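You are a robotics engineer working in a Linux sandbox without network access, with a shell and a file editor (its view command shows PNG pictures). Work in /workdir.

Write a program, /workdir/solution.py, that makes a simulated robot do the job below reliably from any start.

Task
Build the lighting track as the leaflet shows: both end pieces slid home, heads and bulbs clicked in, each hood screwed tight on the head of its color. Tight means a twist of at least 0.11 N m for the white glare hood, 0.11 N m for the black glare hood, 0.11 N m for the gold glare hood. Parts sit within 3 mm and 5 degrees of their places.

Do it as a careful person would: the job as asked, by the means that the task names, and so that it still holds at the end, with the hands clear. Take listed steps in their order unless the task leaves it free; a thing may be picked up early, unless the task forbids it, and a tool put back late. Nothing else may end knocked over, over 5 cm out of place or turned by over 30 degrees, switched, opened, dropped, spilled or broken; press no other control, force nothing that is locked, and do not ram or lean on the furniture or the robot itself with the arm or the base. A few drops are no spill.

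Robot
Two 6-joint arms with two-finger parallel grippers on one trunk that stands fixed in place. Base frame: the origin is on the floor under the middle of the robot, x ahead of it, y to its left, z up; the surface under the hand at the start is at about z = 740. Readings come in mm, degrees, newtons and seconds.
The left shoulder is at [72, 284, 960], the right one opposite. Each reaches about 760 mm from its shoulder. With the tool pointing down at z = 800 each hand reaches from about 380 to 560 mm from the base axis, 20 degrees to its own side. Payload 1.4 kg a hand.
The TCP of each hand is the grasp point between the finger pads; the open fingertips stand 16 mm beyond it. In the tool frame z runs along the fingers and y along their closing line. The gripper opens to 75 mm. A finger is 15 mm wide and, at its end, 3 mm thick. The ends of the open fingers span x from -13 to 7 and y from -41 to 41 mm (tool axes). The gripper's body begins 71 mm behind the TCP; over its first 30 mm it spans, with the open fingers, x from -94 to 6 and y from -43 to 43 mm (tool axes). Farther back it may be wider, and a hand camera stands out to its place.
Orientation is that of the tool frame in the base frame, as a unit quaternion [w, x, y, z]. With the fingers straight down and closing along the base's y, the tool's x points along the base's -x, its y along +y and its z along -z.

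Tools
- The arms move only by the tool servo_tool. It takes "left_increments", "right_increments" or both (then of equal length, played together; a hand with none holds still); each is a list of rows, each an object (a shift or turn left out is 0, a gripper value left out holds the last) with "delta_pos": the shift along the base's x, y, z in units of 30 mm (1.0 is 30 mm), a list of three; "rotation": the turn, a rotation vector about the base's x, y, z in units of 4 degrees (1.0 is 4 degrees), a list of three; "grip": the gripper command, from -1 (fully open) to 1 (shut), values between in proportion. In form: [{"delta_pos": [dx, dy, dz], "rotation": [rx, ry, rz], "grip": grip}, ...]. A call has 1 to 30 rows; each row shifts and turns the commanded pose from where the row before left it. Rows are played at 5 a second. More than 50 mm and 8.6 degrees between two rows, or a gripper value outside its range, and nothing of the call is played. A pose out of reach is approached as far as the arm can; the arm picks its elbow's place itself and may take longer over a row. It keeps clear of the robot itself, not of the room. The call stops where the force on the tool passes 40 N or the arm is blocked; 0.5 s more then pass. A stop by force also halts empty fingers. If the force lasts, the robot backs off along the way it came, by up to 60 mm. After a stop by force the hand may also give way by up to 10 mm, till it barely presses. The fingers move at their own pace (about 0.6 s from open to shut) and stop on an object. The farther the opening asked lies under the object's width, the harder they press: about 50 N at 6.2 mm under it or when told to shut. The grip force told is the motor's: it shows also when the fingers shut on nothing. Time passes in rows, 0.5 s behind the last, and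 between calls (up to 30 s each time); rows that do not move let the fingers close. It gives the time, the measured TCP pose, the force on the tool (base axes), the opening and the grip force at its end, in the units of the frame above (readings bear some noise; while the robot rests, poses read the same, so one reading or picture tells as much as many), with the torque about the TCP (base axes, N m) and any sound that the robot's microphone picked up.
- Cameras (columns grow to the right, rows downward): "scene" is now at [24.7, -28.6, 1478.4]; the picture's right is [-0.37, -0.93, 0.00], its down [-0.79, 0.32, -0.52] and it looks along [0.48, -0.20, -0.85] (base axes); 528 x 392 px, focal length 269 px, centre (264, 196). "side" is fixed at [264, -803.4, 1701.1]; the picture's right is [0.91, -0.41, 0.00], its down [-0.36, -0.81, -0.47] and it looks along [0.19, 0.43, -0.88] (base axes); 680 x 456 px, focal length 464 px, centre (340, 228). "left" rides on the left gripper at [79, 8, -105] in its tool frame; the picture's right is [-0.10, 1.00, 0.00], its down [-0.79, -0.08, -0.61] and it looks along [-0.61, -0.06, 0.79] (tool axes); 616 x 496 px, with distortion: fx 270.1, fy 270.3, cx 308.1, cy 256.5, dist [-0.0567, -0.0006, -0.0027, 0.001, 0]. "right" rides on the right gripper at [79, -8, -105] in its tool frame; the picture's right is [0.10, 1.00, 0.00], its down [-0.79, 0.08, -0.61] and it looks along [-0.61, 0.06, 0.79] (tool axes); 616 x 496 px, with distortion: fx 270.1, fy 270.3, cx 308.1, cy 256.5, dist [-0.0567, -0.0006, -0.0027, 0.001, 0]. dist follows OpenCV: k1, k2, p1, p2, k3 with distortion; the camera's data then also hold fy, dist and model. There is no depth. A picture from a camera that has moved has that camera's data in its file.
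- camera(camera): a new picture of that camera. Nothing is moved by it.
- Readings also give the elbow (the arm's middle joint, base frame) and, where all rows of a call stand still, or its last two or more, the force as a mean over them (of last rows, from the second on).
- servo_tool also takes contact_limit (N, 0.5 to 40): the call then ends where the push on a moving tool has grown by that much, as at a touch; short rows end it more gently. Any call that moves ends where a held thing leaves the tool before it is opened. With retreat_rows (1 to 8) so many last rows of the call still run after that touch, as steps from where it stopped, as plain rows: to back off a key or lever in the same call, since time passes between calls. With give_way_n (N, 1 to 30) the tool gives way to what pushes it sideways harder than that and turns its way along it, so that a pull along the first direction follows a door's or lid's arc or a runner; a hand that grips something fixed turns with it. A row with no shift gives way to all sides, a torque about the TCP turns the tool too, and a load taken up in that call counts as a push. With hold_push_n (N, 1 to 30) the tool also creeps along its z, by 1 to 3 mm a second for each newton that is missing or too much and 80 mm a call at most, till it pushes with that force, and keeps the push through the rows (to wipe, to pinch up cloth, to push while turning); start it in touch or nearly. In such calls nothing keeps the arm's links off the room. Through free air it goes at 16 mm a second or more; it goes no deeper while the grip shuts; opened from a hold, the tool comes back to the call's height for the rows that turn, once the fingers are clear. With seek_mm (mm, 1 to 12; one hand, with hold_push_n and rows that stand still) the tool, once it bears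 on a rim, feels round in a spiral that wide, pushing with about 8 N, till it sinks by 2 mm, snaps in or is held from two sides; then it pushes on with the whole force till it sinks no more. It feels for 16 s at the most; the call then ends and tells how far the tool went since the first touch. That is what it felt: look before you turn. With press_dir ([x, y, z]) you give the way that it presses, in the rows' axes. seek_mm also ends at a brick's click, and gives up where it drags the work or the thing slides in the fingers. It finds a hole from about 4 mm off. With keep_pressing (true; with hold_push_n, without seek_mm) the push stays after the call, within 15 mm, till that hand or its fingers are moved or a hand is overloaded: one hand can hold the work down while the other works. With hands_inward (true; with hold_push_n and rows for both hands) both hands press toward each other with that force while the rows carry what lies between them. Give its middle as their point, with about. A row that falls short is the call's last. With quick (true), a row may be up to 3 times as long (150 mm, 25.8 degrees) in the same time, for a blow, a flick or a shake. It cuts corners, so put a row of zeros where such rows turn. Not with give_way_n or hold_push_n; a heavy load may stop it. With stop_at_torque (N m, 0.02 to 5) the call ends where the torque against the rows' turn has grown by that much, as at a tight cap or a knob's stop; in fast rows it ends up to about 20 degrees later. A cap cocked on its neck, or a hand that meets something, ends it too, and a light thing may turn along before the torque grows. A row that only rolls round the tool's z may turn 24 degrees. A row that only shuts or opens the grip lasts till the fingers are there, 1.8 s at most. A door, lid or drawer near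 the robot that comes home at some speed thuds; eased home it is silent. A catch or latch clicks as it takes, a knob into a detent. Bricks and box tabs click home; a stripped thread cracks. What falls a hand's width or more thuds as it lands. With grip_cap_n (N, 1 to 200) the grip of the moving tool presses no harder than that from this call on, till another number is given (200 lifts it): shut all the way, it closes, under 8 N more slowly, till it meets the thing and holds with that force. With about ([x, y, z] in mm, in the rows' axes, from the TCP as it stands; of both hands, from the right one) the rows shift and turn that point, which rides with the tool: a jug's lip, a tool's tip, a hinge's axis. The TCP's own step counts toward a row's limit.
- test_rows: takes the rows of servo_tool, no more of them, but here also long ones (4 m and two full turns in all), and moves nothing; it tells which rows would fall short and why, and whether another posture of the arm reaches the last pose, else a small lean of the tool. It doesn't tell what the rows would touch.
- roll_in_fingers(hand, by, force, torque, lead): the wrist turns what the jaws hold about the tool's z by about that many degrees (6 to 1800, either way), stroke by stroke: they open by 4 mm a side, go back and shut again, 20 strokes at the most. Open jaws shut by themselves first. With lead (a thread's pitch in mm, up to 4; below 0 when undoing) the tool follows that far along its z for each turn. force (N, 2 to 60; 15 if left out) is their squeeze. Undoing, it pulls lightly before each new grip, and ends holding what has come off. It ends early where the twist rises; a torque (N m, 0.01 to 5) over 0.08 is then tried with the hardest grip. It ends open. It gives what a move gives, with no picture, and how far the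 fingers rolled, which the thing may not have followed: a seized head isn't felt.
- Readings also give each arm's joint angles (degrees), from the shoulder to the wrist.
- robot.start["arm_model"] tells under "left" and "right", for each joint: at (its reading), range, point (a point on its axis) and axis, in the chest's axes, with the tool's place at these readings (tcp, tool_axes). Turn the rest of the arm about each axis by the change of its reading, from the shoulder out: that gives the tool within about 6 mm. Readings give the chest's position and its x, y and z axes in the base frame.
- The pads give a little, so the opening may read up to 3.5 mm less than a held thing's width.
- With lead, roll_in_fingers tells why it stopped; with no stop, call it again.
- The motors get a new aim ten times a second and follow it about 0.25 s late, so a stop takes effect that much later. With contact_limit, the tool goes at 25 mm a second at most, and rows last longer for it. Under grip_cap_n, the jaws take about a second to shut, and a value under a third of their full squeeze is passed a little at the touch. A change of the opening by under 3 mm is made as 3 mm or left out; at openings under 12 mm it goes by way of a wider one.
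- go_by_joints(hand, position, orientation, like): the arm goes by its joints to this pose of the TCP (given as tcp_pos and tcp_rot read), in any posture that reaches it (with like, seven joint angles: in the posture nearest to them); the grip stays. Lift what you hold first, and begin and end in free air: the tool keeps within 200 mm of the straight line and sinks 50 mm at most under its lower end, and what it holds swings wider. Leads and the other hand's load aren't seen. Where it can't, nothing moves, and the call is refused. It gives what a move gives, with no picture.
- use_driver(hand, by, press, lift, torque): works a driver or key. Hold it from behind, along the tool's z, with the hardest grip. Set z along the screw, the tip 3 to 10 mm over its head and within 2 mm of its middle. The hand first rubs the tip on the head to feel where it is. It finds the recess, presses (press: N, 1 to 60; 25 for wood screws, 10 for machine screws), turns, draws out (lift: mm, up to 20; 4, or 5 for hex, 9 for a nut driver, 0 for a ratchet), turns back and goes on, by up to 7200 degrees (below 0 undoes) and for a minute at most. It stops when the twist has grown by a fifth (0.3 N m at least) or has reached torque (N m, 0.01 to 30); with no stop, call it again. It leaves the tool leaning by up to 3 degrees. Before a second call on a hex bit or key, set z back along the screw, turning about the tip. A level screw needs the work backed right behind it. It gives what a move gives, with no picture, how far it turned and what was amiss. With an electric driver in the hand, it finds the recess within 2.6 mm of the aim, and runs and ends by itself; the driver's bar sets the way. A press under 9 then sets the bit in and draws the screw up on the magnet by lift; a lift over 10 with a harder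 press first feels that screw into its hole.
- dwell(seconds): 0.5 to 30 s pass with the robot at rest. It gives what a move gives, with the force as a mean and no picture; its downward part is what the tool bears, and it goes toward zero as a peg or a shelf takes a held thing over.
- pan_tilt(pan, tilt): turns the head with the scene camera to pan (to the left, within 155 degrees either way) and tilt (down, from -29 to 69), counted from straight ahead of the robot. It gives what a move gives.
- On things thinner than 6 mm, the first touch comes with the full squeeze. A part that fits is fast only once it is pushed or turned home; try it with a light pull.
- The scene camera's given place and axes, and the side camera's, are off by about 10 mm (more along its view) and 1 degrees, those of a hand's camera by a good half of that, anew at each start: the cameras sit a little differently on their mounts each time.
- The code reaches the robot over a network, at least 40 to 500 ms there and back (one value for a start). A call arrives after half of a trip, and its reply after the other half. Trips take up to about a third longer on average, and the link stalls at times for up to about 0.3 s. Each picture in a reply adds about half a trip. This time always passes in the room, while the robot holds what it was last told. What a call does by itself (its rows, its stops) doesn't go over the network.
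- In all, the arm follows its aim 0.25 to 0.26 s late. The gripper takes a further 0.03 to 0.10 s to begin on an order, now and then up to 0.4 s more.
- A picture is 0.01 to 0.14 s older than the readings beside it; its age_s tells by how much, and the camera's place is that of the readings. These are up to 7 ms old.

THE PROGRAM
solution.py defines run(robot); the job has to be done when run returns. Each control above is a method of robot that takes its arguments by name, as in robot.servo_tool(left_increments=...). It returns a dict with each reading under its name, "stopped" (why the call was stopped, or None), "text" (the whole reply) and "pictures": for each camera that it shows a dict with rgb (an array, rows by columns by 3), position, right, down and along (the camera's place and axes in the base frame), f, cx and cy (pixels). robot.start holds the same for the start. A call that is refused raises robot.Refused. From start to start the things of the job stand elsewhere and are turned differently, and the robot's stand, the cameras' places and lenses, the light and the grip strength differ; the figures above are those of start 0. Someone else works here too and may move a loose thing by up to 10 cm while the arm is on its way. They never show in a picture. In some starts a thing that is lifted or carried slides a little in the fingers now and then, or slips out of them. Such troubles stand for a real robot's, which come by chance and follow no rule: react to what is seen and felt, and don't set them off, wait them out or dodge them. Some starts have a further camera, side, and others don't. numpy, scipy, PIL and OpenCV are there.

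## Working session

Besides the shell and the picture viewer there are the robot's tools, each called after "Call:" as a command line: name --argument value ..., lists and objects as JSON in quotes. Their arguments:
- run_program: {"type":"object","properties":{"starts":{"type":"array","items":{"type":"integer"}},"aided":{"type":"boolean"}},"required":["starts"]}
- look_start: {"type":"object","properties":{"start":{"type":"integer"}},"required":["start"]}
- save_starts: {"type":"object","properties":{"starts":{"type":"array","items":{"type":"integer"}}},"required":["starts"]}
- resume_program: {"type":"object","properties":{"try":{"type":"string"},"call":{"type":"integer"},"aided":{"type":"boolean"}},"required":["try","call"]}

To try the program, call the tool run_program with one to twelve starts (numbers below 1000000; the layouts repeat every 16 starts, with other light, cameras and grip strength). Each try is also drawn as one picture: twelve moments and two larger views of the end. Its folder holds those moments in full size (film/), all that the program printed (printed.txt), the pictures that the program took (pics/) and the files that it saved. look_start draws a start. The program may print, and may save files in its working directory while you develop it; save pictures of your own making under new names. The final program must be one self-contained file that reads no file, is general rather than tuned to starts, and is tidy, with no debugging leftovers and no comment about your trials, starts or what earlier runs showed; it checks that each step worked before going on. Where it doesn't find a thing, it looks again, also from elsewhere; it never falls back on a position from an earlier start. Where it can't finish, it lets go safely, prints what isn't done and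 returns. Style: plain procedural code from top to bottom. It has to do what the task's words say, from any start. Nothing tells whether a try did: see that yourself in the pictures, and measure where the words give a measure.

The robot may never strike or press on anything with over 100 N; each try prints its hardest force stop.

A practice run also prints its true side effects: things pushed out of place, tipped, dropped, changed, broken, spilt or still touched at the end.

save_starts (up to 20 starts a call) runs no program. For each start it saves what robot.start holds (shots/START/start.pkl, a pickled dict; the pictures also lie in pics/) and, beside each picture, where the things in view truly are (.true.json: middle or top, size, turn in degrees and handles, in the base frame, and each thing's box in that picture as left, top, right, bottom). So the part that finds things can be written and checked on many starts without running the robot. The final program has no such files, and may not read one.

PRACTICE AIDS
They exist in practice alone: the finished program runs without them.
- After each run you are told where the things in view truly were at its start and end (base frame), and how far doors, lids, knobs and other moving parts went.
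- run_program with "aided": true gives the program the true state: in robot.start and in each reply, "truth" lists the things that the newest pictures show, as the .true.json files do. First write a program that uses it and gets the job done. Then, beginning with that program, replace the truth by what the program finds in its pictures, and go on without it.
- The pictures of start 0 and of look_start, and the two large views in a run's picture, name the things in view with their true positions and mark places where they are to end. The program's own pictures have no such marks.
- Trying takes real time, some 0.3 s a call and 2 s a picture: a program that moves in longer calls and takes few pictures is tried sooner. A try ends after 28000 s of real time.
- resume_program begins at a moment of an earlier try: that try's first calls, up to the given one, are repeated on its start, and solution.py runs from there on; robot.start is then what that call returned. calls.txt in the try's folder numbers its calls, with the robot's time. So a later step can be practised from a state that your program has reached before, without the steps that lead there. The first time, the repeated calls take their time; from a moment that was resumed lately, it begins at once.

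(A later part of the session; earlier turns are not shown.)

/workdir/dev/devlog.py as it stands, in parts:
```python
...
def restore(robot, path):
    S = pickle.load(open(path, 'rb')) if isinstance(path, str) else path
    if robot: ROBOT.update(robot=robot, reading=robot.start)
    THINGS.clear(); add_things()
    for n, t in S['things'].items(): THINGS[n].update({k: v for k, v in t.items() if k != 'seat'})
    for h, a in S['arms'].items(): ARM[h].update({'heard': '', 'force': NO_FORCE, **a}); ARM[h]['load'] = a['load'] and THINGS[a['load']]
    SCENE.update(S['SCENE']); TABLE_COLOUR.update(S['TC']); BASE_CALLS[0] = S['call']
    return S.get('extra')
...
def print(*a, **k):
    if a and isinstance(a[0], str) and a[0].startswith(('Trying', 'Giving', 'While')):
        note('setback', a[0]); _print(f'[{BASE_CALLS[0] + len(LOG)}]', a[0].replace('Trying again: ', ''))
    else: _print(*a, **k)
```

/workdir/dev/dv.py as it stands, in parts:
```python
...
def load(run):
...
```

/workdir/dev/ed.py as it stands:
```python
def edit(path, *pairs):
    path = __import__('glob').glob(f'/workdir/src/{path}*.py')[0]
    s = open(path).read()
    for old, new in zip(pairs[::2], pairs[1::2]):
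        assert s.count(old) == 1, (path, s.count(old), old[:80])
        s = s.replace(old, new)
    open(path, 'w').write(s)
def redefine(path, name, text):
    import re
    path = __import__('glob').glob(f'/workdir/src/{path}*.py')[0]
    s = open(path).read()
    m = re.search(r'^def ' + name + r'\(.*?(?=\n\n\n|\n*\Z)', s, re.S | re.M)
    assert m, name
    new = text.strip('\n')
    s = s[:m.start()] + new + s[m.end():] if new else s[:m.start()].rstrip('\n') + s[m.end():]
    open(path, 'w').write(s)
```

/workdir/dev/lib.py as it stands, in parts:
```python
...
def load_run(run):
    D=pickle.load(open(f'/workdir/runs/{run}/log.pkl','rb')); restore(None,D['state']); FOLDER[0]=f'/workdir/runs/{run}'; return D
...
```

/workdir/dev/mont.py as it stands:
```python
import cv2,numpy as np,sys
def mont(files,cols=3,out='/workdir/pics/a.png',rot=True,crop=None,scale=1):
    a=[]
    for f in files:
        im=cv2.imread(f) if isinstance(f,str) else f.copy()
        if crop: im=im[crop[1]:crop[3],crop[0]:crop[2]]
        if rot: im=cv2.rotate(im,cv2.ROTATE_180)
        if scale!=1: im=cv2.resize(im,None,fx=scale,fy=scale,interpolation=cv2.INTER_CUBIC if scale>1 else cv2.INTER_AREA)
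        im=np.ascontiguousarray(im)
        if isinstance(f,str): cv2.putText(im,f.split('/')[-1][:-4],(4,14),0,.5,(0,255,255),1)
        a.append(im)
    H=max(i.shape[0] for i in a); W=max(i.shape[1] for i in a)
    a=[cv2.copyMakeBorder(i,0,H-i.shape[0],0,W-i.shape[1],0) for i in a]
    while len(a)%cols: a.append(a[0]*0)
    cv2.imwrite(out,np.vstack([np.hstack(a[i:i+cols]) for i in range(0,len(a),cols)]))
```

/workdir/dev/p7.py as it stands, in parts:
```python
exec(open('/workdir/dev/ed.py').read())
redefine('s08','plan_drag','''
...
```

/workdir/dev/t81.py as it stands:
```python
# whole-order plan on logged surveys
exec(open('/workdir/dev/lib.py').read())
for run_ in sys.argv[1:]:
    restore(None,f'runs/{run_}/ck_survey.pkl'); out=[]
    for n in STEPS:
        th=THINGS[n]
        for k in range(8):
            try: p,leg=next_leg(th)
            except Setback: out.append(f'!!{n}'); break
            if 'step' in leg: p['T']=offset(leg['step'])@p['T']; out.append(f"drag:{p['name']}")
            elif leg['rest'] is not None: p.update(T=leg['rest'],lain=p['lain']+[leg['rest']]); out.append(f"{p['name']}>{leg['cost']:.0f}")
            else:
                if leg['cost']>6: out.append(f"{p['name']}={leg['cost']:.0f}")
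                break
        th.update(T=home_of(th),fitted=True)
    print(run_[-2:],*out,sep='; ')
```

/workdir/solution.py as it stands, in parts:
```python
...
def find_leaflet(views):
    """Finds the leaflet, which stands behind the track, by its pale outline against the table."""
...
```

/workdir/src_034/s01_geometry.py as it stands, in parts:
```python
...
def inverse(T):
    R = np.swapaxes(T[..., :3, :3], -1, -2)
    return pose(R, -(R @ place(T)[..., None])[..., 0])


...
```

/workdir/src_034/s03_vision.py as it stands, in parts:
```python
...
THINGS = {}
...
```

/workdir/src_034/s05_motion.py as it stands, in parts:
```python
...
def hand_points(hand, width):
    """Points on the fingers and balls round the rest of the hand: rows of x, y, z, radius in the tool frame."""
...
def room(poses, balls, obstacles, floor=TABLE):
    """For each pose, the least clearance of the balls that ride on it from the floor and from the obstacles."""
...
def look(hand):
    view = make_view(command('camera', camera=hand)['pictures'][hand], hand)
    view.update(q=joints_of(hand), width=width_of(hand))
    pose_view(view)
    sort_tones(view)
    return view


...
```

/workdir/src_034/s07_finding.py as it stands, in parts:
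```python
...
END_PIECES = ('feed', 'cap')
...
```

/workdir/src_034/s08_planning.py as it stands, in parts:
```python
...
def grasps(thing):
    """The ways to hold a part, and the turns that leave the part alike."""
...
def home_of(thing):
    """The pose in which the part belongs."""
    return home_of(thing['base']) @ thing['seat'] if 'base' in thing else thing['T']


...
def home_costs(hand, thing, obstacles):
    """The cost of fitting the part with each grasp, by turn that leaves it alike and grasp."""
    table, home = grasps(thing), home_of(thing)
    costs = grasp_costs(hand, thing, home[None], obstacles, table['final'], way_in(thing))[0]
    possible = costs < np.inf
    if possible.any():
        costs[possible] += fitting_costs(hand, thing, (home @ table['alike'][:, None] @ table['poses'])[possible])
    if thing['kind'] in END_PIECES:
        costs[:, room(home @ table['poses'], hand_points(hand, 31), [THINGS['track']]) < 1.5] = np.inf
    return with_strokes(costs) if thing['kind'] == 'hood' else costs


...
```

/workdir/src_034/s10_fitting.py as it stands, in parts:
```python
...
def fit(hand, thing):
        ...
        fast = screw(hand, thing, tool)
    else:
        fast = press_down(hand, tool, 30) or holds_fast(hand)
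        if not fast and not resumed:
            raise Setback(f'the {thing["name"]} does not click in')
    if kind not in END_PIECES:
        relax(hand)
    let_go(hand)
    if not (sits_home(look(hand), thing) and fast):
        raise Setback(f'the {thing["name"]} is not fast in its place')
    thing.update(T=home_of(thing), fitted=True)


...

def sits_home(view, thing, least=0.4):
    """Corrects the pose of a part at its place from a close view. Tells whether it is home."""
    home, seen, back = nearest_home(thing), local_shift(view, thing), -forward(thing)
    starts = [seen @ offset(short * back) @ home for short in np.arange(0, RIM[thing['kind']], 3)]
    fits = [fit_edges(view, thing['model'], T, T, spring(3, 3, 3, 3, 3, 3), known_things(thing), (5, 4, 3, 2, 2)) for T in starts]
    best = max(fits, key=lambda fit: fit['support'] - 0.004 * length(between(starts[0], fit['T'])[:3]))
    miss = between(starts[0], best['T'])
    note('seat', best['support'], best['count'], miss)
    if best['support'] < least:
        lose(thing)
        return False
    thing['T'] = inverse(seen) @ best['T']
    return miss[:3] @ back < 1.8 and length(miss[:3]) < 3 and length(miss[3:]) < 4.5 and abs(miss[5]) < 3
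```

View /workdir/pics/a.png

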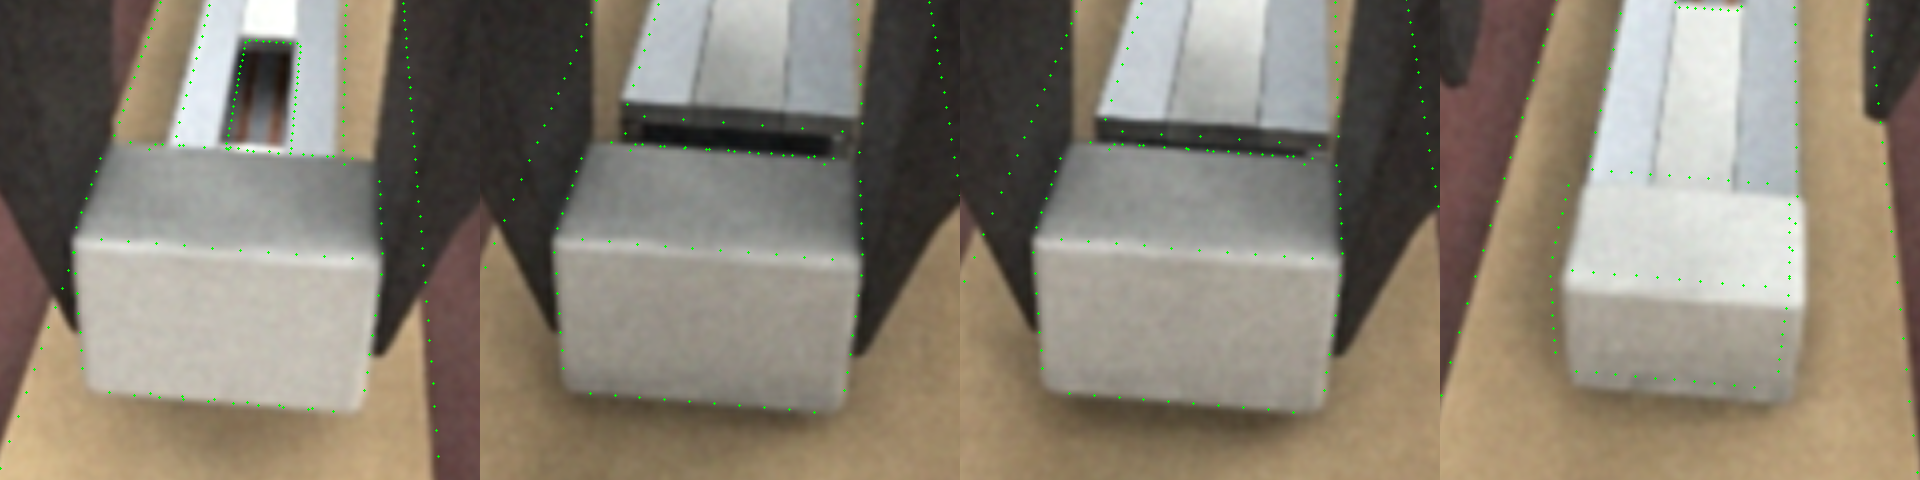

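```bash
cd /workdir && export OMP_NUM_THREADS=1 && cat > /tmp/z.py <<'E'
exec(open('/workdir/dev/lib.py').read())
D=load_run('034_start76')
for n in ('end cap','power feed'):
    t=THINGS[n]; table=grasps(t); P=table['poses'][table['final']]; home=home_of(t)
    r=room(home@P,hand_points('left',31),[THINGS['track']]); pitch=np.degrees(np.arctan2(P[:,0,2],-P[:,2,2])).round()
    for s in (1,-1):
        k=(np.sign(P[:,1,1])==s)&(abs(pitch)<=65); print(n,s,' '.join(f'{p:.0f}:{x:.0f}' for p,x in sorted(zip(pitch[k],r[k]))))
# used grasps
for f in sorted(glob.glob('/workdir/runs/03[34]_start*/log.pkl')):
    D=pickle.load(open(f,'rb')); restore(None,D['state']); out=[]
    for n in ('end cap','power feed'):
        V=[v for v in D['views'] if v['load']==n]
        if V: G=inverse(V[-1]['hold']); out.append(f"{np.sign(G[1,1]):.0f} {np.degrees(np.arctan2(G[0,2],-G[2,2])):.0f} r{room((home_of(THINGS[n])@G)[None],hand_points('left',31),[THINGS['track']])[0]:.1f}")
    print(f.split('/')[-2][-2:],*out,sep=' | ',end=';  ')
E
python /tmp/z.py
```

```text
end cap 1 -65:-39 -60:-30 -55:-20 -50:-11 -45:-1 -40:3 -35:3 -30:3 -25:3 -20:4 -15:4 -10:4 -5:5 0:6 5:5 10:4 15:3 20:3 25:2 30:2 35:1 40:1 45:1 50:-6 55:-13 60:-13 65:-19
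end cap -1 -65:-12 -60:1 -55:4 -50:4 -45:4 -40:4 -35:4 -30:3 -25:3 -20:2 -15:2 -10:1 -5:1 -0:1 5:1 10:-1 15:-2 20:-2 25:-2 30:-2 35:-2 40:-7 45:-18 50:-15 55:-20 60:-30 65:-39
power feed 1 -65:-39 -60:-30 -55:-20 -50:-15 -45:-18 -40:-7 -35:-2 -30:-2 -25:-1 -20:2 -15:5 -10:6 -5:6 0:6 5:6 10:5 15:5 20:5 25:4 30:4 35:4 40:4 45:4 50:4 55:4 60:1 65:-12
power feed -1 -65:-19 -60:-13 -55:-13 -50:-6 -45:4 -40:4 -35:4 -30:4 -25:4 -20:5 -15:5 -10:5 -5:6 -0:6 5:6 10:6 15:5 20:5 25:5 30:5 35:5 40:5 45:-1 50:-11 55:-20 60:-30 65:-39
60;  61 | 1 -3 r3.5 | -1 -0 r5.9;  62 | 1 13 r1.4 | 1 -0 r7.4;  63 | 1 -2 r3.5 | -1 0 r6.6;  64 | 1 -3 r4.9 | -1 -0 r5.0;  65 | 1 -2 r4.6 | 1 5 r5.9;  66 | -1 -17 r2.1 | -1 0 r6.8;  68 | 1 0 r4.9 | 1 -20 r0.2;  69 | -1 -14 r0.9 | 1 0 r5.4;  71 | 1 0 r2.6 | -1 4 r6.8;  72 | 1 -3 r5.1 | 1 -0 r7.2;  73 | 1 0 r4.7 | -1 5 r5.2;  60 | -1 -17 r2.1 | -1 0 r5.6;  67 | 1 -2 r3.2 | 1 0 r5.1;  70 | 1 10 r4.5 | -1 0 r6.1;  71 | 1 2 r4.6 | -1 3 r7.5;  72 | 1 -3 r3.7 | 1 -0 r6.4;  74 | 1 3 r5.2 | 1 -10 r5.0;  75 | 1 -0 r5.6 | 1 0 r5.0;  76 | -1 -15 r0.4 | 1 -0 r4.5;  77 | 1 -0 r3.8 | -1 -0 r3.3;  78 | 1 13 r1.3 | 1 -0 r5.5;  79 | 1 0 r5.6 | -1 -0 r6.1;  88 | 1 -3 r4.6 | 1 -0 r7.0;  
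```

```bash
cd /workdir && export OMP_NUM_THREADS=1 && cat > /tmp/e.py <<'E'
exec(open('/workdir/dev/ed.py').read())
edit('s08', "    if thing['kind'] in END_PIECES:\n        costs[:, room(home @ table['poses'], hand_points(hand, 31), [THINGS['track']]) < 1.5] = np.inf",
"    if thing['kind'] in END_PIECES:   # the fingers must not come up against the track's end\n        costs[:, room(home @ table['poses'], hand_points(hand, 31), [THINGS['track']]) < 2.6] = np.inf")
edit('s10', "    if not (sits_home(look(hand), thing) and fast):", "    if not (sits_home(look(hand), thing, slack=1.1 if kind in END_PIECES and not resumed else 1.8) and fast):",
"def sits_home(view, thing, least=0.4):", "def sits_home(view, thing, least=0.4, slack=1.8):",
"Tells whether it is home.\"\"\"", "Tells whether it is home, but for the slack.\"\"\"",
"miss[:3] @ back < 1.8 and", "miss[:3] @ back < slack and")
E
python /tmp/e.py; sed 's/for n in STEPS:/for n in STEPS[:2]:/; s/if leg\[.cost.\]>6/if True/' dev/t81.py > dev/t96.py; (python dev/t96.py 034_start{60,71,72,67,70,74,75,77} > /tmp/a.txt 2>&1 &); python dev/t96.py 034_start{78,79} 033_start{64,65,66,68,69,73} > /tmp/b.txt 2>&1; for i in $(seq 30); do pgrep -f t96 >/dev/null || break; sleep 3; done; cat /tmp/a.txt /tmp/b.txt
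```

```text
60; black head>5; power feed=1; end cap=3
71; black head>5; power feed=1; end cap>7; end cap=1
72; gold head>5; power feed=1; drag:end cap; bulb 2>5; end cap>18; end cap=1
67; power feed=1; end cap=1
70; power feed=1; end cap=2
74; power feed=2; end cap=1
75; power feed=1; end cap=1
77; power feed=1; end cap=1
78; power feed=1; end cap=3
79; power feed=1; bulb 3>5; end cap>10; end cap=1
64; power feed=1; end cap>14; end cap=1
65; power feed=1; end cap=1
66; white head>5; power feed=1; end cap=3
68; power feed=5; end cap=1
69; black head>5; power feed=1; end cap>7; end cap=1
73; drag:power feed; power feed>17; power feed=1; end cap=1
```

```bash
cd /workdir && cat src/s04_calibration.py src/s06_survey.py
```

```text
# ---------------------------------------------------------------- calibration

ERROR_SPREAD = np.r_[20, 20, 10, 1.5, 1.5, 2, [3.0] * 6, 0.4 * SAG + 1e-3, [5.0] * 3, [0.35] * 3]
ARM = {h: dict(errors=np.zeros(24), covariance=np.diag(ERROR_SPREAD ** 2), sightings=[], fingers=None) for h in HANDS}
FINGER_EDGES = ([(6.5, 2.93, 13), (6.45, 7.45, -12), (6.6, 10.09, -19), (6.75, 23.6, -52)],
                [(-6.5, 0.1, 13), (-19.3, 0.1, -2), (-47.6, 2.06, -33)])


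def true_camera(hand, q, errors):
    return true_tool(hand, q, errors) @ camera_mount(hand, errors)


def pose_view(view):
    """Gives a hand's view the pose that the arm's calibration tells."""
    hand = view['camera']
    view['tool'] = true_tool(hand, view['q'], ARM[hand]['errors'])
    view['T'] = view['tool'] @ camera_mount(hand, ARM[hand]['errors'])
    mask_gripper(view)


def fit_fingers(view):
    """Finds where the camera sits on the hand from the outline of the open fingers."""
    hand = view['camera']
    lines = [(line_edge(a, b, UP, UP, step=2), s, s * (1 - 2 * k)) for k, edge in enumerate(FINGER_EDGES)
             for a, b in zip(edge, edge[1:]) for s in (1, -1)]
    points = np.vstack([(e[:, :3] + [0, view['width'] / 2, 0]) * [1, s, 1] for e, s, _ in lines])
    directions = np.vstack([e[:, 3:6] * [1, s, 1] * outward for e, s, outward in lines])
    nominal = camera_mount(hand, np.zeros(24))
    local = {**view, 'T': nominal}
    red = cv2.GaussianBlur(np.log(view['smooth'][..., 0] / np.float32(SHADES) + 10), (0, 0), 1.2)
    rise = np.dstack([cv2.Sobel(red, -1, 1, 0), cv2.Sobel(red, -1, 0, 1)]) / 8
    edges = edge_points(local, points[::2], directions[::2])
    moves = np.stack(grid(*[np.arange(-14, 14.1, 1.0)] * 3), -1)
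    contrast = [np.clip((sample(rise, project(local, edges['X'] - some[:, None])[0]) * edges['normal']).sum(-1), 0, 0.08).mean(1)
                for some in np.array_split(moves, 29)]
    local['T'] = offset(moves[np.concatenate(contrast).argmax()]) @ nominal
    stiffness = spring(*ERROR_SPREAD[18:])
    for reach in (4, 3, 2, 2, 1.5):
        H, b, hits = edge_equations(local, edge_points(local, points, directions), reach, place(local['T']))
        local['T'] = nudged(local['T'], np.linalg.solve(H + stiffness, -b - stiffness @ between(nominal, local['T'])))
    best = ARM[hand]['fingers']
    if hits[0] / hits[1] > (best['support'] if best else 0.5):
        ARM[hand]['fingers'] = dict(support=hits[0] / hits[1], step=between(nominal, local['T']),
                                    weight=whitener(H, [0.25] * 3 + [0.05] * 3))


def whitener(info, floor):
    """Weights for a pose measured with the given information, and never better than the floor."""
    covariance = np.linalg.inv(info + 1e-6 * np.eye(6)) + np.diag(np.square(floor))
    return np.linalg.inv(np.linalg.cholesky(covariance))


def solve_arm(hand):
    arm, track = ARM[hand], THINGS['track']['T']

    def misfit(errors):
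        terms = [errors / ERROR_SPREAD]
        if arm['fingers']:
            terms.append(arm['fingers']['weight'] @ (errors[18:] - arm['fingers']['step']))
        if arm['sightings']:
            q, camera, seen, weight = (np.array(column) for column in zip(*arm['sightings']))
            expected = camera @ inverse(true_camera(hand, q, errors)) @ track
            terms.append((weight @ between(seen, expected)[..., None]).ravel())
        return np.concatenate(terms)

    result = least_squares(misfit, arm['errors'], x_scale=ERROR_SPREAD, loss='soft_l1', f_scale=3)
    arm['errors'], arm['covariance'] = result.x, np.linalg.inv(result.jac.T @ result.jac)


def camera_spread(hand, q):
    """Covariance of the camera's pose at the joint angles q, as the calibration stands."""
    arm = ARM[hand]
    moved = true_camera(hand, q[..., None, :], arm['errors'] + np.diag(ERROR_SPREAD) * 0.01)
    J = between(true_camera(hand, q, arm['errors'])[..., None, :, :], moved) / (0.01 * ERROR_SPREAD[:, None])
    return np.swapaxes(J, -1, -2) @ arm['covariance'] @ J + np.diag([0.5] * 3 + [0.02] * 3)


def sighting(view, starts):
    """The track as a hand's view shows it near one of the given poses, in a list; an empty one if it is not there."""
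    fits = [fit_edges(view, THINGS['track']['model'], T, T, spring(15, 15, 15, 3, 3, 3), [], (8, 6, 4, 3, 2, 2)) for T in starts]
    fit = max(fits, key=lambda f: f['support'])
    if fit['support'] < 0.5 or fit['count'] < 120:
        return []
    return [(view['q'], view['T'], fit['T'], whitener(0.3 * fit['info'], [0.7] * 3 + [0.1] * 3))]


def sight_track(view):
    """Finds the track in a hand's view and adds that to the arm's calibration."""
    hand, track = view['camera'], THINGS['track']
    spread = camera_spread(hand, view['q'])
    cameras = nudged(view['T'], RANDOM.multivariate_normal(np.zeros(6), 1.5 * spread, 60))
    poses = view['T'] @ inverse(cameras) @ track['T']
    middles = project(view, place(poses))[0]
    reach = min(3 * middles.std(0).max() + 4, 70)
    maps = evidence(view, [])
    for shrink in (0.5, 0.25, 0.12):
        best = match(view, maps, track['model'], poses, reach, detail=110)[0][:4]
        cameras = nudged(view['T'], RANDOM.multivariate_normal(np.zeros(6), shrink ** 2 * spread, (12, 4)))
        poses, reach = np.concatenate([best, (view['T'] @ inverse(cameras) @ best).reshape(-1, 4, 4)]), reach * 0.5 + 2
    ARM[hand]['sightings'] += sighting(view, best)
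    solve_arm(hand)


def find_track(view):
    """Finds the track on its board in the head camera's picture."""
    track = THINGS['track']
    x, y = np.meshgrid(np.arange(150, 900, 5.0), np.arange(-900, 900, 5.0))
    pixels = project(view, np.dstack([x, y, 0 * x + TABLE + 20]))[0]
    maps = evidence(view, [])
    above = np.dstack([resampled(m, pixels) for m in (maps['wood'], np.maximum(maps['white'], maps['black']), view['tones']['table'])])
    candidates = []
    for yaw in range(-45, 46, 3):
        u, v = np.meshgrid(np.arange(-300, 301, 5.0), np.arange(-300, 301, 5.0))
        local = abs(apply(rz(-yaw), np.dstack([u, v, 0 * u])))
        rail, board, margin = ((local[..., 0] < a) & (local[..., 1] < b) for a, b in ((18, TRACK_HALF), (37.5, 280), (52, 295)))
        kernel = np.dstack([board & ~rail, 2 * rail, margin & ~board]).astype(np.float32)
        score = sum(cv2.filter2D(above[..., k], -1, kernel[..., k], borderType=cv2.BORDER_CONSTANT) for k in range(3))
        i = np.unravel_index(score.argmax(), score.shape)
        candidates.append((score[i] / kernel.sum(), x[i], y[i], yaw))
    score, x, y, yaw = max(candidates)
    if score < 0.25:
        return False
    T = shift(x, y, TABLE) @ rz(yaw)
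    track['T'] = fit_edges(view, track['model'], T, T, spring(8, 8, 0.01, 0.01, 0.01, 2), [], (2, 2, 1.5))['T']
    return True


# ---------------------------------------------------------------- survey

SCENE = {}


def add_things():
    names = [('track', 'track', 'white'), ('leaflet', 'leaflet', 'white'), ('head block', 'head block', 'wood'),
             ('bulb block', 'bulb block', 'wood'), ('power feed', 'feed', 'white'), ('end cap', 'cap', 'white')]
    for i, colour in enumerate(COLOURS):
        names += [(f'{colour} head', 'head', colour), (f'bulb {i + 1}', 'bulb', 'white'), (f'{colour} hood', 'hood', colour)]
    for name, kind, colour in names:
        THINGS[name] = dict(name=name, kind=kind, colour=colour, model=make_model(kind, colour), T=None,
                            fitted=False, shunned=0.0, cleared=0, turned=0.0, lain=[])
    track = THINGS['track']
    THINGS['power feed'].update(base=track, seat=shift(0, TRACK_HALF + 20.2, 25) @ rz(-90))
    THINGS['end cap'].update(base=track, seat=shift(0, -TRACK_HALF - 3.1, 25) @ rz(-90))
    for i, colour in enumerate(COLOURS):
        head = THINGS[f'{colour} head']
        head.update(base=track, seat=shift(0, (1 - i) * SLOT_PITCH, TRACK_TOP + 34) @ rz(90))
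        THINGS[f'bulb {i + 1}'].update(base=head, seat=shift(0, 0, 39))
        THINGS[f'{colour} hood'].update(base=head, seat=shift(0, 0, 60.3))


def find_table(view):
    """The outline of the table top, from the head camera's picture."""
    x, y = np.meshgrid(np.arange(150, 1200, 10.0), np.arange(-1200, 1200, 10.0))
    spots = np.dstack([x, y, 0 * x + TABLE])
    top = (sample(view['tones']['table'], project(view, spots)[0]) > 0) & in_sight(view, spots)
    _, labels, stats, _ = cv2.connectedComponentsWithStats(cv2.erode(top.astype(np.uint8), np.ones((3, 3), np.uint8)))
    top = labels == 1 + stats[1:, cv2.CC_STAT_AREA].argmax()
    SCENE['table'] = ConvexHull(np.c_[x[top], y[top]]).equations


def table_margin(points):
    """How far inside the table's outline points lie."""
    return -(points[..., :2] @ SCENE['table'][:, :2].T + SCENE['table'][:, 2]).max(-1) + 10


def over_table(view, z, margin):
    """The pixels that look at the level z at least the margin inside the table's outline."""
    h, w = view['clear'].shape
    pixels = np.dstack(np.meshgrid(np.arange(1.5, w, 4), np.arange(1.5, h, 4)))
    inside = table_margin(on_level(view, pixels, z)) > margin
    return cv2.resize(inside.astype(np.uint8), (w, h), interpolation=cv2.INTER_NEAREST) > 0


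def find_leaflet(views):
    """Finds the leaflet, which stands behind the track, by its pale outline against the table."""
    leaflet = THINGS['leaflet']
    rough = leaflet['T'] is None
    T = offset(place(THINGS['track']['T']) + [330, 0, 133]) @ rz(-90) @ rx(64) if rough else leaflet['T']
    edges = np.r_[np.stack(grid(np.linspace(-200, 200, 15), -148, 0, 0, -1, 0), -1),
                  np.stack(grid(-210, np.linspace(-138, 60, 9), 0, -1, 0, 0), -1),
                  np.stack(grid(210, np.linspace(-138, 60, 9), 0, 1, 0, 0), -1)]
    views = sorted(views, key=lambda view: -in_sight(view, apply(T, edges[:, :3])).sum() / length(place(view['T']) - place(T)))[:6]
    for step in (14, 7, 3) if rough else (7, 3):
        x, y, yaw = grid(*[np.arange(-10, 11) * step] * 2, np.arange(-8, 9) * step / 3)
        poses = offset(place(T)) @ shift(x, y, 0) @ rz(yaw) @ offset(-place(T)) @ T
        contrast = sum(side * sample(view['tones']['table'] * view['clear'], project(view, apply(poses, edges[:, :3] + side * step * edges[:, 3:]))[0]).sum(1)
                       for view in views for side in (1, -1))
        T = poses[contrast.argmax()]
    leaflet['T'] = T


def viewpoints(hand):
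    """Many joint poses at which the hand hangs well above the table, with the camera's poses."""
    count, s = 6000, SIDE[hand]
    swing = RANDOM.uniform(-75, 70, count)
    lean = RANDOM.uniform(0, 360, count)
    tools = (offset(shoulder(hand) * [1, 1, 0]) @ rz(s * swing) @ shift(RANDOM.uniform(230, 560, count), 0, RANDOM.uniform(880, 1010, count))
             @ rz(lean) @ ry(RANDOM.uniform(0, 45, count)) @ rz(RANDOM.uniform(-110, 110, count) - lean) @ DOWN)
    q = joints_for(hand, tools)
    q = q[(joint_margin(q) > 9) & (q[:, 2] > 42) & (place(tools)[:, 0] > 240)]
    q = q[arm_room(hand, q).min(1) >= FAR]
    return q, true_camera(hand, q, ARM[hand]['errors'])


def sight_quality(hand, cameras, points):
    """How well each camera pose shows each point, from 0 to 1."""
    blank = dict(SCENE['lens', hand], T=camera_mount(hand, ARM[hand]['errors']), tool=np.eye(4), width=OPEN)
    mask_gripper(blank)
    blank.update(T=np.eye(4), clear=cv2.erode(blank['clear'].astype(np.uint8), np.ones((41, 41), np.uint8)) > 0)
    local = apply(inverse(cameras), points)
    distance = length(local)
    steep = (place(cameras)[:, None, 2] - points[:, 2]) / distance
    return in_sight(blank, local) * np.clip((700 - distance) / 350, 0, 1) * np.clip((steep - 0.3) / 0.4, 0, 1)


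def journey_cost(hand, q):
    return abs(q - joints_of(hand)).max(-1) / 100 + 0.6 * ARM[hand]['parked']


def calibrate(hand):
    """Looks at the track from the poses that tell most about the arm's errors. Gives the views."""
    track = THINGS['track']
    q, cameras = viewpoints(hand)
    line = apply(track['T'], np.stack(grid(0, np.arange(-270, 271, 30), 20), -1))
    sight = sight_quality(hand, cameras, line).mean(1)
    good = np.argsort(sight)[::-1][:max(40, min(500, (sight > 0.55 * sight.max()).sum()))]
    q, sight, views = q[good], sight[good], []
    for _ in range(12):
        known = len(ARM[hand]['sightings'])
        if known >= 7:
            break
        news = np.linalg.slogdet(camera_spread(hand, q))[1] if known else 0
        pick = np.argmax(0.5 * news + (4 if known else 12) * sight - 0.7 * journey_cost(hand, q))
        goal, q, sight = q[pick], np.delete(q, pick, 0), np.delete(sight, pick)
        try:
            travel(hand, goal)
        except Setback:
            continue
        view = look(hand)
        if known < 3:
            fit_fingers(view)
            solve_arm(hand)
            pose_view(view)
        sight_track(view)
        views.append(view)
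    for view in views:
        pose_view(view)
    ARM[hand]['sightings'] = [found for view in views for found in sighting(view, [track['T']])]
    if len(ARM[hand]['sightings']) < 3:
        raise Setback(f'the {hand} camera does not find the track')
    solve_arm(hand)
    for view in views:
        pose_view(view)
    return views


def table_cells():
    cells = np.stack(grid(np.arange(190, 850, 30.0), np.arange(-1000, 1000, 30.0), TABLE + 20), -1)
    reach = np.minimum(*(length((cells - shoulder(hand))[:, :2]) for hand in HANDS))
    return cells[(table_margin(cells) > -30) & (reach < 780)]


def coverage(view, cells):
    return sight_quality(view['camera'], view['T'][None], cells)[0]


def look_further(cells, weights, seen):
    """Takes the view that best shows the weighted cells that are not yet well seen. Gives it in a list."""
    options = []
    for hand in HANDS:
        if not ARM[hand]['load']:
            q, cameras = viewpoints(hand)
            gain = np.maximum(sight_quality(hand, cameras[:800], cells) - seen, 0) @ weights
            worth = gain / (2 + journey_cost(hand, q[:800]))
            options.append((worth.max(), hand, q[worth.argmax()]))
    _, hand, goal = max(options, key=lambda option: option[0])
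    try:
        if width_of(hand) < OPEN - 3:
            set_grip(hand, OPEN)
        travel(hand, goal)
    except Setback:
        return []
    return [look(hand)]


def begin(robot):
    ROBOT.update(robot=robot, reading=robot.start)
    add_things()
    for hand in HANDS:
        ARM[hand].update(lag=np.zeros(6), force=NO_FORCE, load=None, hold=None, parked=False, heard='')
        lens = make_view(command('camera', camera=hand)['pictures'][hand], hand)
        SCENE['lens', hand] = {key: lens[key] for key in ('f', 'centre', 'inside')}
    for hand in sorted(HANDS, key=lambda h: -SIDE[h] * place(tool_of(h))[1]):
        park(hand)
    for pan in (0, 25, -25):
        view = look_from_head(pan)
        if find_track(view):
            find_table(view)
            find_leaflet([view])
            return view
    raise Setback('the track is not to be seen')
```

```bash
cd /workdir && cat dev/final.py && sed -n 1,80p solution.py
```

```text
import glob,re
s=''.join(open(f).read() for f in sorted(glob.glob('/workdir/src/s[0-9]*.py')))
s=''.join(l for l in s.splitlines(True) if not re.match(r'\s*(note|mark)\(',l))
assert not re.search(r'\b(note|mark)\(',s)
compile(s,'solution.py','exec'); open('/workdir/solution.py','w').write(s); print(len(s.splitlines()),'lines')
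"""Builds the lighting track: both end pieces, three heads, three bulbs and three hoods.

Lengths are in mm and angles in degrees. Poses are 4x4 matrices, often stacked.
The work frame has the table top at z = TABLE and is tied to the track. Each arm is
calibrated against the track through its own camera before anything is touched.
"""
import cv2
import numpy as np
from scipy import fft
from scipy.optimize import least_squares
from scipy.spatial import ConvexHull
from scipy.spatial.transform import Rotation

TABLE = 740.0
HANDS = ('left', 'right')
SIDE = {'left': 1, 'right': -1}
COLOURS = ('white', 'black', 'gold')   # order of the heads from the left, as in the leaflet
STEPS = (['power feed', 'end cap'] + [f'{colour} head' for colour in COLOURS]
         + ['bulb 1', 'bulb 2', 'bulb 3'] + [f'{colour} hood' for colour in COLOURS])
RANDOM = np.random.default_rng(0)


# ---------------------------------------------------------------- poses

def shift(x, y, z):
    x, y, z = np.broadcast_arrays(x, y, z)
    T = np.zeros(x.shape + (4, 4)) + np.eye(4)
    T[..., :3, 3] = np.stack([x, y, z], -1)
    return T


def offset(v):
    return shift(*np.moveaxis(np.asarray(v, float), -1, 0))


def turn(axis, angle):
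    a = np.radians(angle)
    i, j = (axis + 1) % 3, (axis + 2) % 3
    T = np.zeros(np.shape(a) + (4, 4)) + np.eye(4)
    T[..., i, i] = T[..., j, j] = np.cos(a)
    T[..., j, i] = np.sin(a)
    T[..., i, j] = -np.sin(a)
    return T


def rx(angle):
    return turn(0, angle)


def ry(angle):
    return turn(1, angle)


def rz(angle):
    return turn(2, angle)


def pose(R, p):
    T = offset(p)
    T[..., :3, :3] = R
    return T


def place(T):
    return T[..., :3, 3]


def inverse(T):
    R = np.swapaxes(T[..., :3, :3], -1, -2)
    return pose(R, -(R @ place(T)[..., None])[..., 0])


def apply(T, points):
    points = np.asarray(points, float)
    if points.ndim == 1:
        return T[..., :3, :3] @ points + place(T)
    return points @ np.swapaxes(T[..., :3, :3], -1, -2) + place(T)[..., None, :]


def length(v):
```

```bash
cd /workdir && cat > dev/unused.py <<'EOF'
import ast,re,collections
src=open('/workdir/solution.py').read()
tree=ast.parse(src)
names=collections.Counter(n.id for n in ast.walk(tree) if isinstance(n,ast.Name) and isinstance(n.ctx,ast.Load))
top=[]
for n in tree.body:
    if isinstance(n,ast.FunctionDef): top.append(n.name)
    elif isinstance(n,ast.Assign):
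        for t in n.targets:
            for m in ast.walk(t):
                if isinstance(m,ast.Name): top.append(m.id)
    elif isinstance(n,(ast.Import,ast.ImportFrom)):
        for a in n.names: top.append((a.asname or a.name).split('.')[0])
print('unused top:',[t for t in top if not names[t]])
print('dups:',[t for t,c in collections.Counter(top).items() if c>1])
import builtins
for f in [n for n in tree.body if isinstance(n,ast.FunctionDef)]:
    st=set();ld=set();args=set()
    for m in ast.walk(f):
        if isinstance(m,ast.Name):
            (ld if isinstance(m.ctx,ast.Load) else st).add(m.id)
        if isinstance(m,ast.arg): args.add(m.arg)
        if isinstance(m,ast.FunctionDef) and m is not f: st.add(m.name)
        if isinstance(m,ast.ExceptHandler) and m.name: st.add(m.name)
    un=[x for x in (st|args)-ld if not x.startswith('_')]
    und=[x for x in ld-st-args-set(top) if not hasattr(builtins,x)]
    if un or und: print(f.name,'unused',un,'undefined',und)
print(max(len(l) for l in src.splitlines()))
EOF
python dev/unused.py; grep -n "begin(" solution.py; sed -n '/^def begin/,/^def /p' solution.py; sed -n '/^def run/,$p' solution.py
```

```text
unused top: ['run']
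dups: []
command unused [] undefined ['Setback']
reachable unused [] undefined ['Setback']
check_load unused [] undefined ['Setback']
move_straight unused [] undefined ['Setback']
settle unused [] undefined ['Setback']
travel unused [] undefined ['Setback']
calibrate unused [] undefined ['Setback']
look_further unused [] undefined ['Setback']
begin unused [] undefined ['Setback']
next_leg unused [] undefined ['Setback']
inspect unused [] undefined ['Setback']
reach_for unused [] undefined ['Setback']
take_hold unused [] undefined ['Setback']
check_hold unused [] undefined ['Setback']
line_up unused [] undefined ['Setback']
put_down unused [] undefined ['Setback']
enter_track unused [] undefined ['Setback']
enter_from_above unused [] undefined ['Setback']
stroke_range unused [] undefined ['Setback']
screw unused [] undefined ['Setback']
fit unused [] undefined ['Setback']
find_again unused [] undefined ['Setback']
advance unused [] undefined ['Setback']
install unused [] undefined ['Setback']
167
1287:def begin(robot):
2305:    begin(robot)
def begin(robot):
    ROBOT.update(robot=robot, reading=robot.start)
    add_things()
    for hand in HANDS:
        ARM[hand].update(lag=np.zeros(6), force=NO_FORCE, load=None, hold=None, parked=False, heard='')
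        lens = make_view(command('camera', camera=hand)['pictures'][hand], hand)
        SCENE['lens', hand] = {key: lens[key] for key in ('f', 'centre', 'inside')}
    for hand in sorted(HANDS, key=lambda h: -SIDE[h] * place(tool_of(h))[1]):
        park(hand)
    for pan in (0, 25, -25):
        view = look_from_head(pan)
        if find_track(view):
            find_table(view)
            find_leaflet([view])
            return view
    raise Setback('the track is not to be seen')


# ---------------------------------------------------------------- finding the loose things

RESTS = {   # the ways a thing may lie, the usual one first
    'head block': [rx(0)], 'bulb block': [rx(0)],
    'feed': [rx(0), rx(180), rx(90), rx(-90), ry(-90)],
    'cap': [rx(0), rx(180), rx(90), rx(-90), ry(90)],
    'head': [rx(74), rx(92) @ rz(90), rx(180), rx(58), rx(90), rx(108), rx(75) @ rz(90)],
    'bulb': [rx(0), rx(66.6), rx(90), rx(180)],
    'hood': [rx(0), rx(90), rx(180)]}
STEADY_RESTS = {'feed': 5, 'cap': 5, 'head': 2, 'bulb': 3, 'hood': 2}   # so many of them serve for setting a part down
ROUND = ('bulb', 'hood')
END_PIECES = ('feed', 'cap')
TWO_FACED = ('feed', 'cap', 'hood')   # these look much the same upside down, but seldom lie so


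def alike_turns(kind, step=15):
def run(robot):
    try:
        survey(robot)
        for name in STEPS:
            install(THINGS[name])
    except TROUBLES as setback:
        print(f'Giving up: {setback}.')
    clear_hands()
    undone = [name for name in STEPS if not THINGS[name]['fitted']]
    print('Not done: ' + ', '.join(undone) + '.' if undone else 'The lighting track is built.')
```

```bash
cd /workdir && grep -n "class Setback" -A3 solution.py; cat dev/ed.py | head -30; python - <<'EOF'
exec(open('/workdir/dev/ed.py').read())
edit('s06', """            find_leaflet([view])
            return view
""", """            find_leaflet([view])
            return
""")
EOF
python dev/final.py; sed -n '/^def survey/,/^def /p' solution.py; awk 'length>150' solution.py | wc -l
```

```text
877:class Setback(Exception):
878-    """A step did not work out and has to be planned anew."""
879-
880-
def edit(path, *pairs):
    path = __import__('glob').glob(f'/workdir/src/{path}*.py')[0]
    s = open(path).read()
    for old, new in zip(pairs[::2], pairs[1::2]):
        assert s.count(old) == 1, (path, s.count(old), old[:80])
        s = s.replace(old, new)
    open(path, 'w').write(s)
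def redefine(path, name, text):
    import re
    path = __import__('glob').glob(f'/workdir/src/{path}*.py')[0]
    s = open(path).read()
    m = re.search(r'^def ' + name + r'\(.*?(?=\n\n\n|\n*\Z)', s, re.S | re.M)
    assert m, name
    new = text.strip('\n')
    s = s[:m.start()] + new + s[m.end():] if new else s[:m.start()].rstrip('\n') + s[m.end():]
    open(path, 'w').write(s)
2404 lines
def survey(robot):
    """Calibrates both arms and finds every thing on the table."""
    begin(robot)
    views = [view for hand in HANDS for view in calibrate(hand)]
    find_leaflet(views)
    search(views)
    bulbs = [t for t in THINGS.values() if t['kind'] == 'bulb' and t['T'] is not None]
    for bulb, T in zip(bulbs, sorted((t['T'] for t in bulbs), key=lambda T: -T[1, 3])):
        bulb['T'] = T


def shun(thing, leg):
3
```

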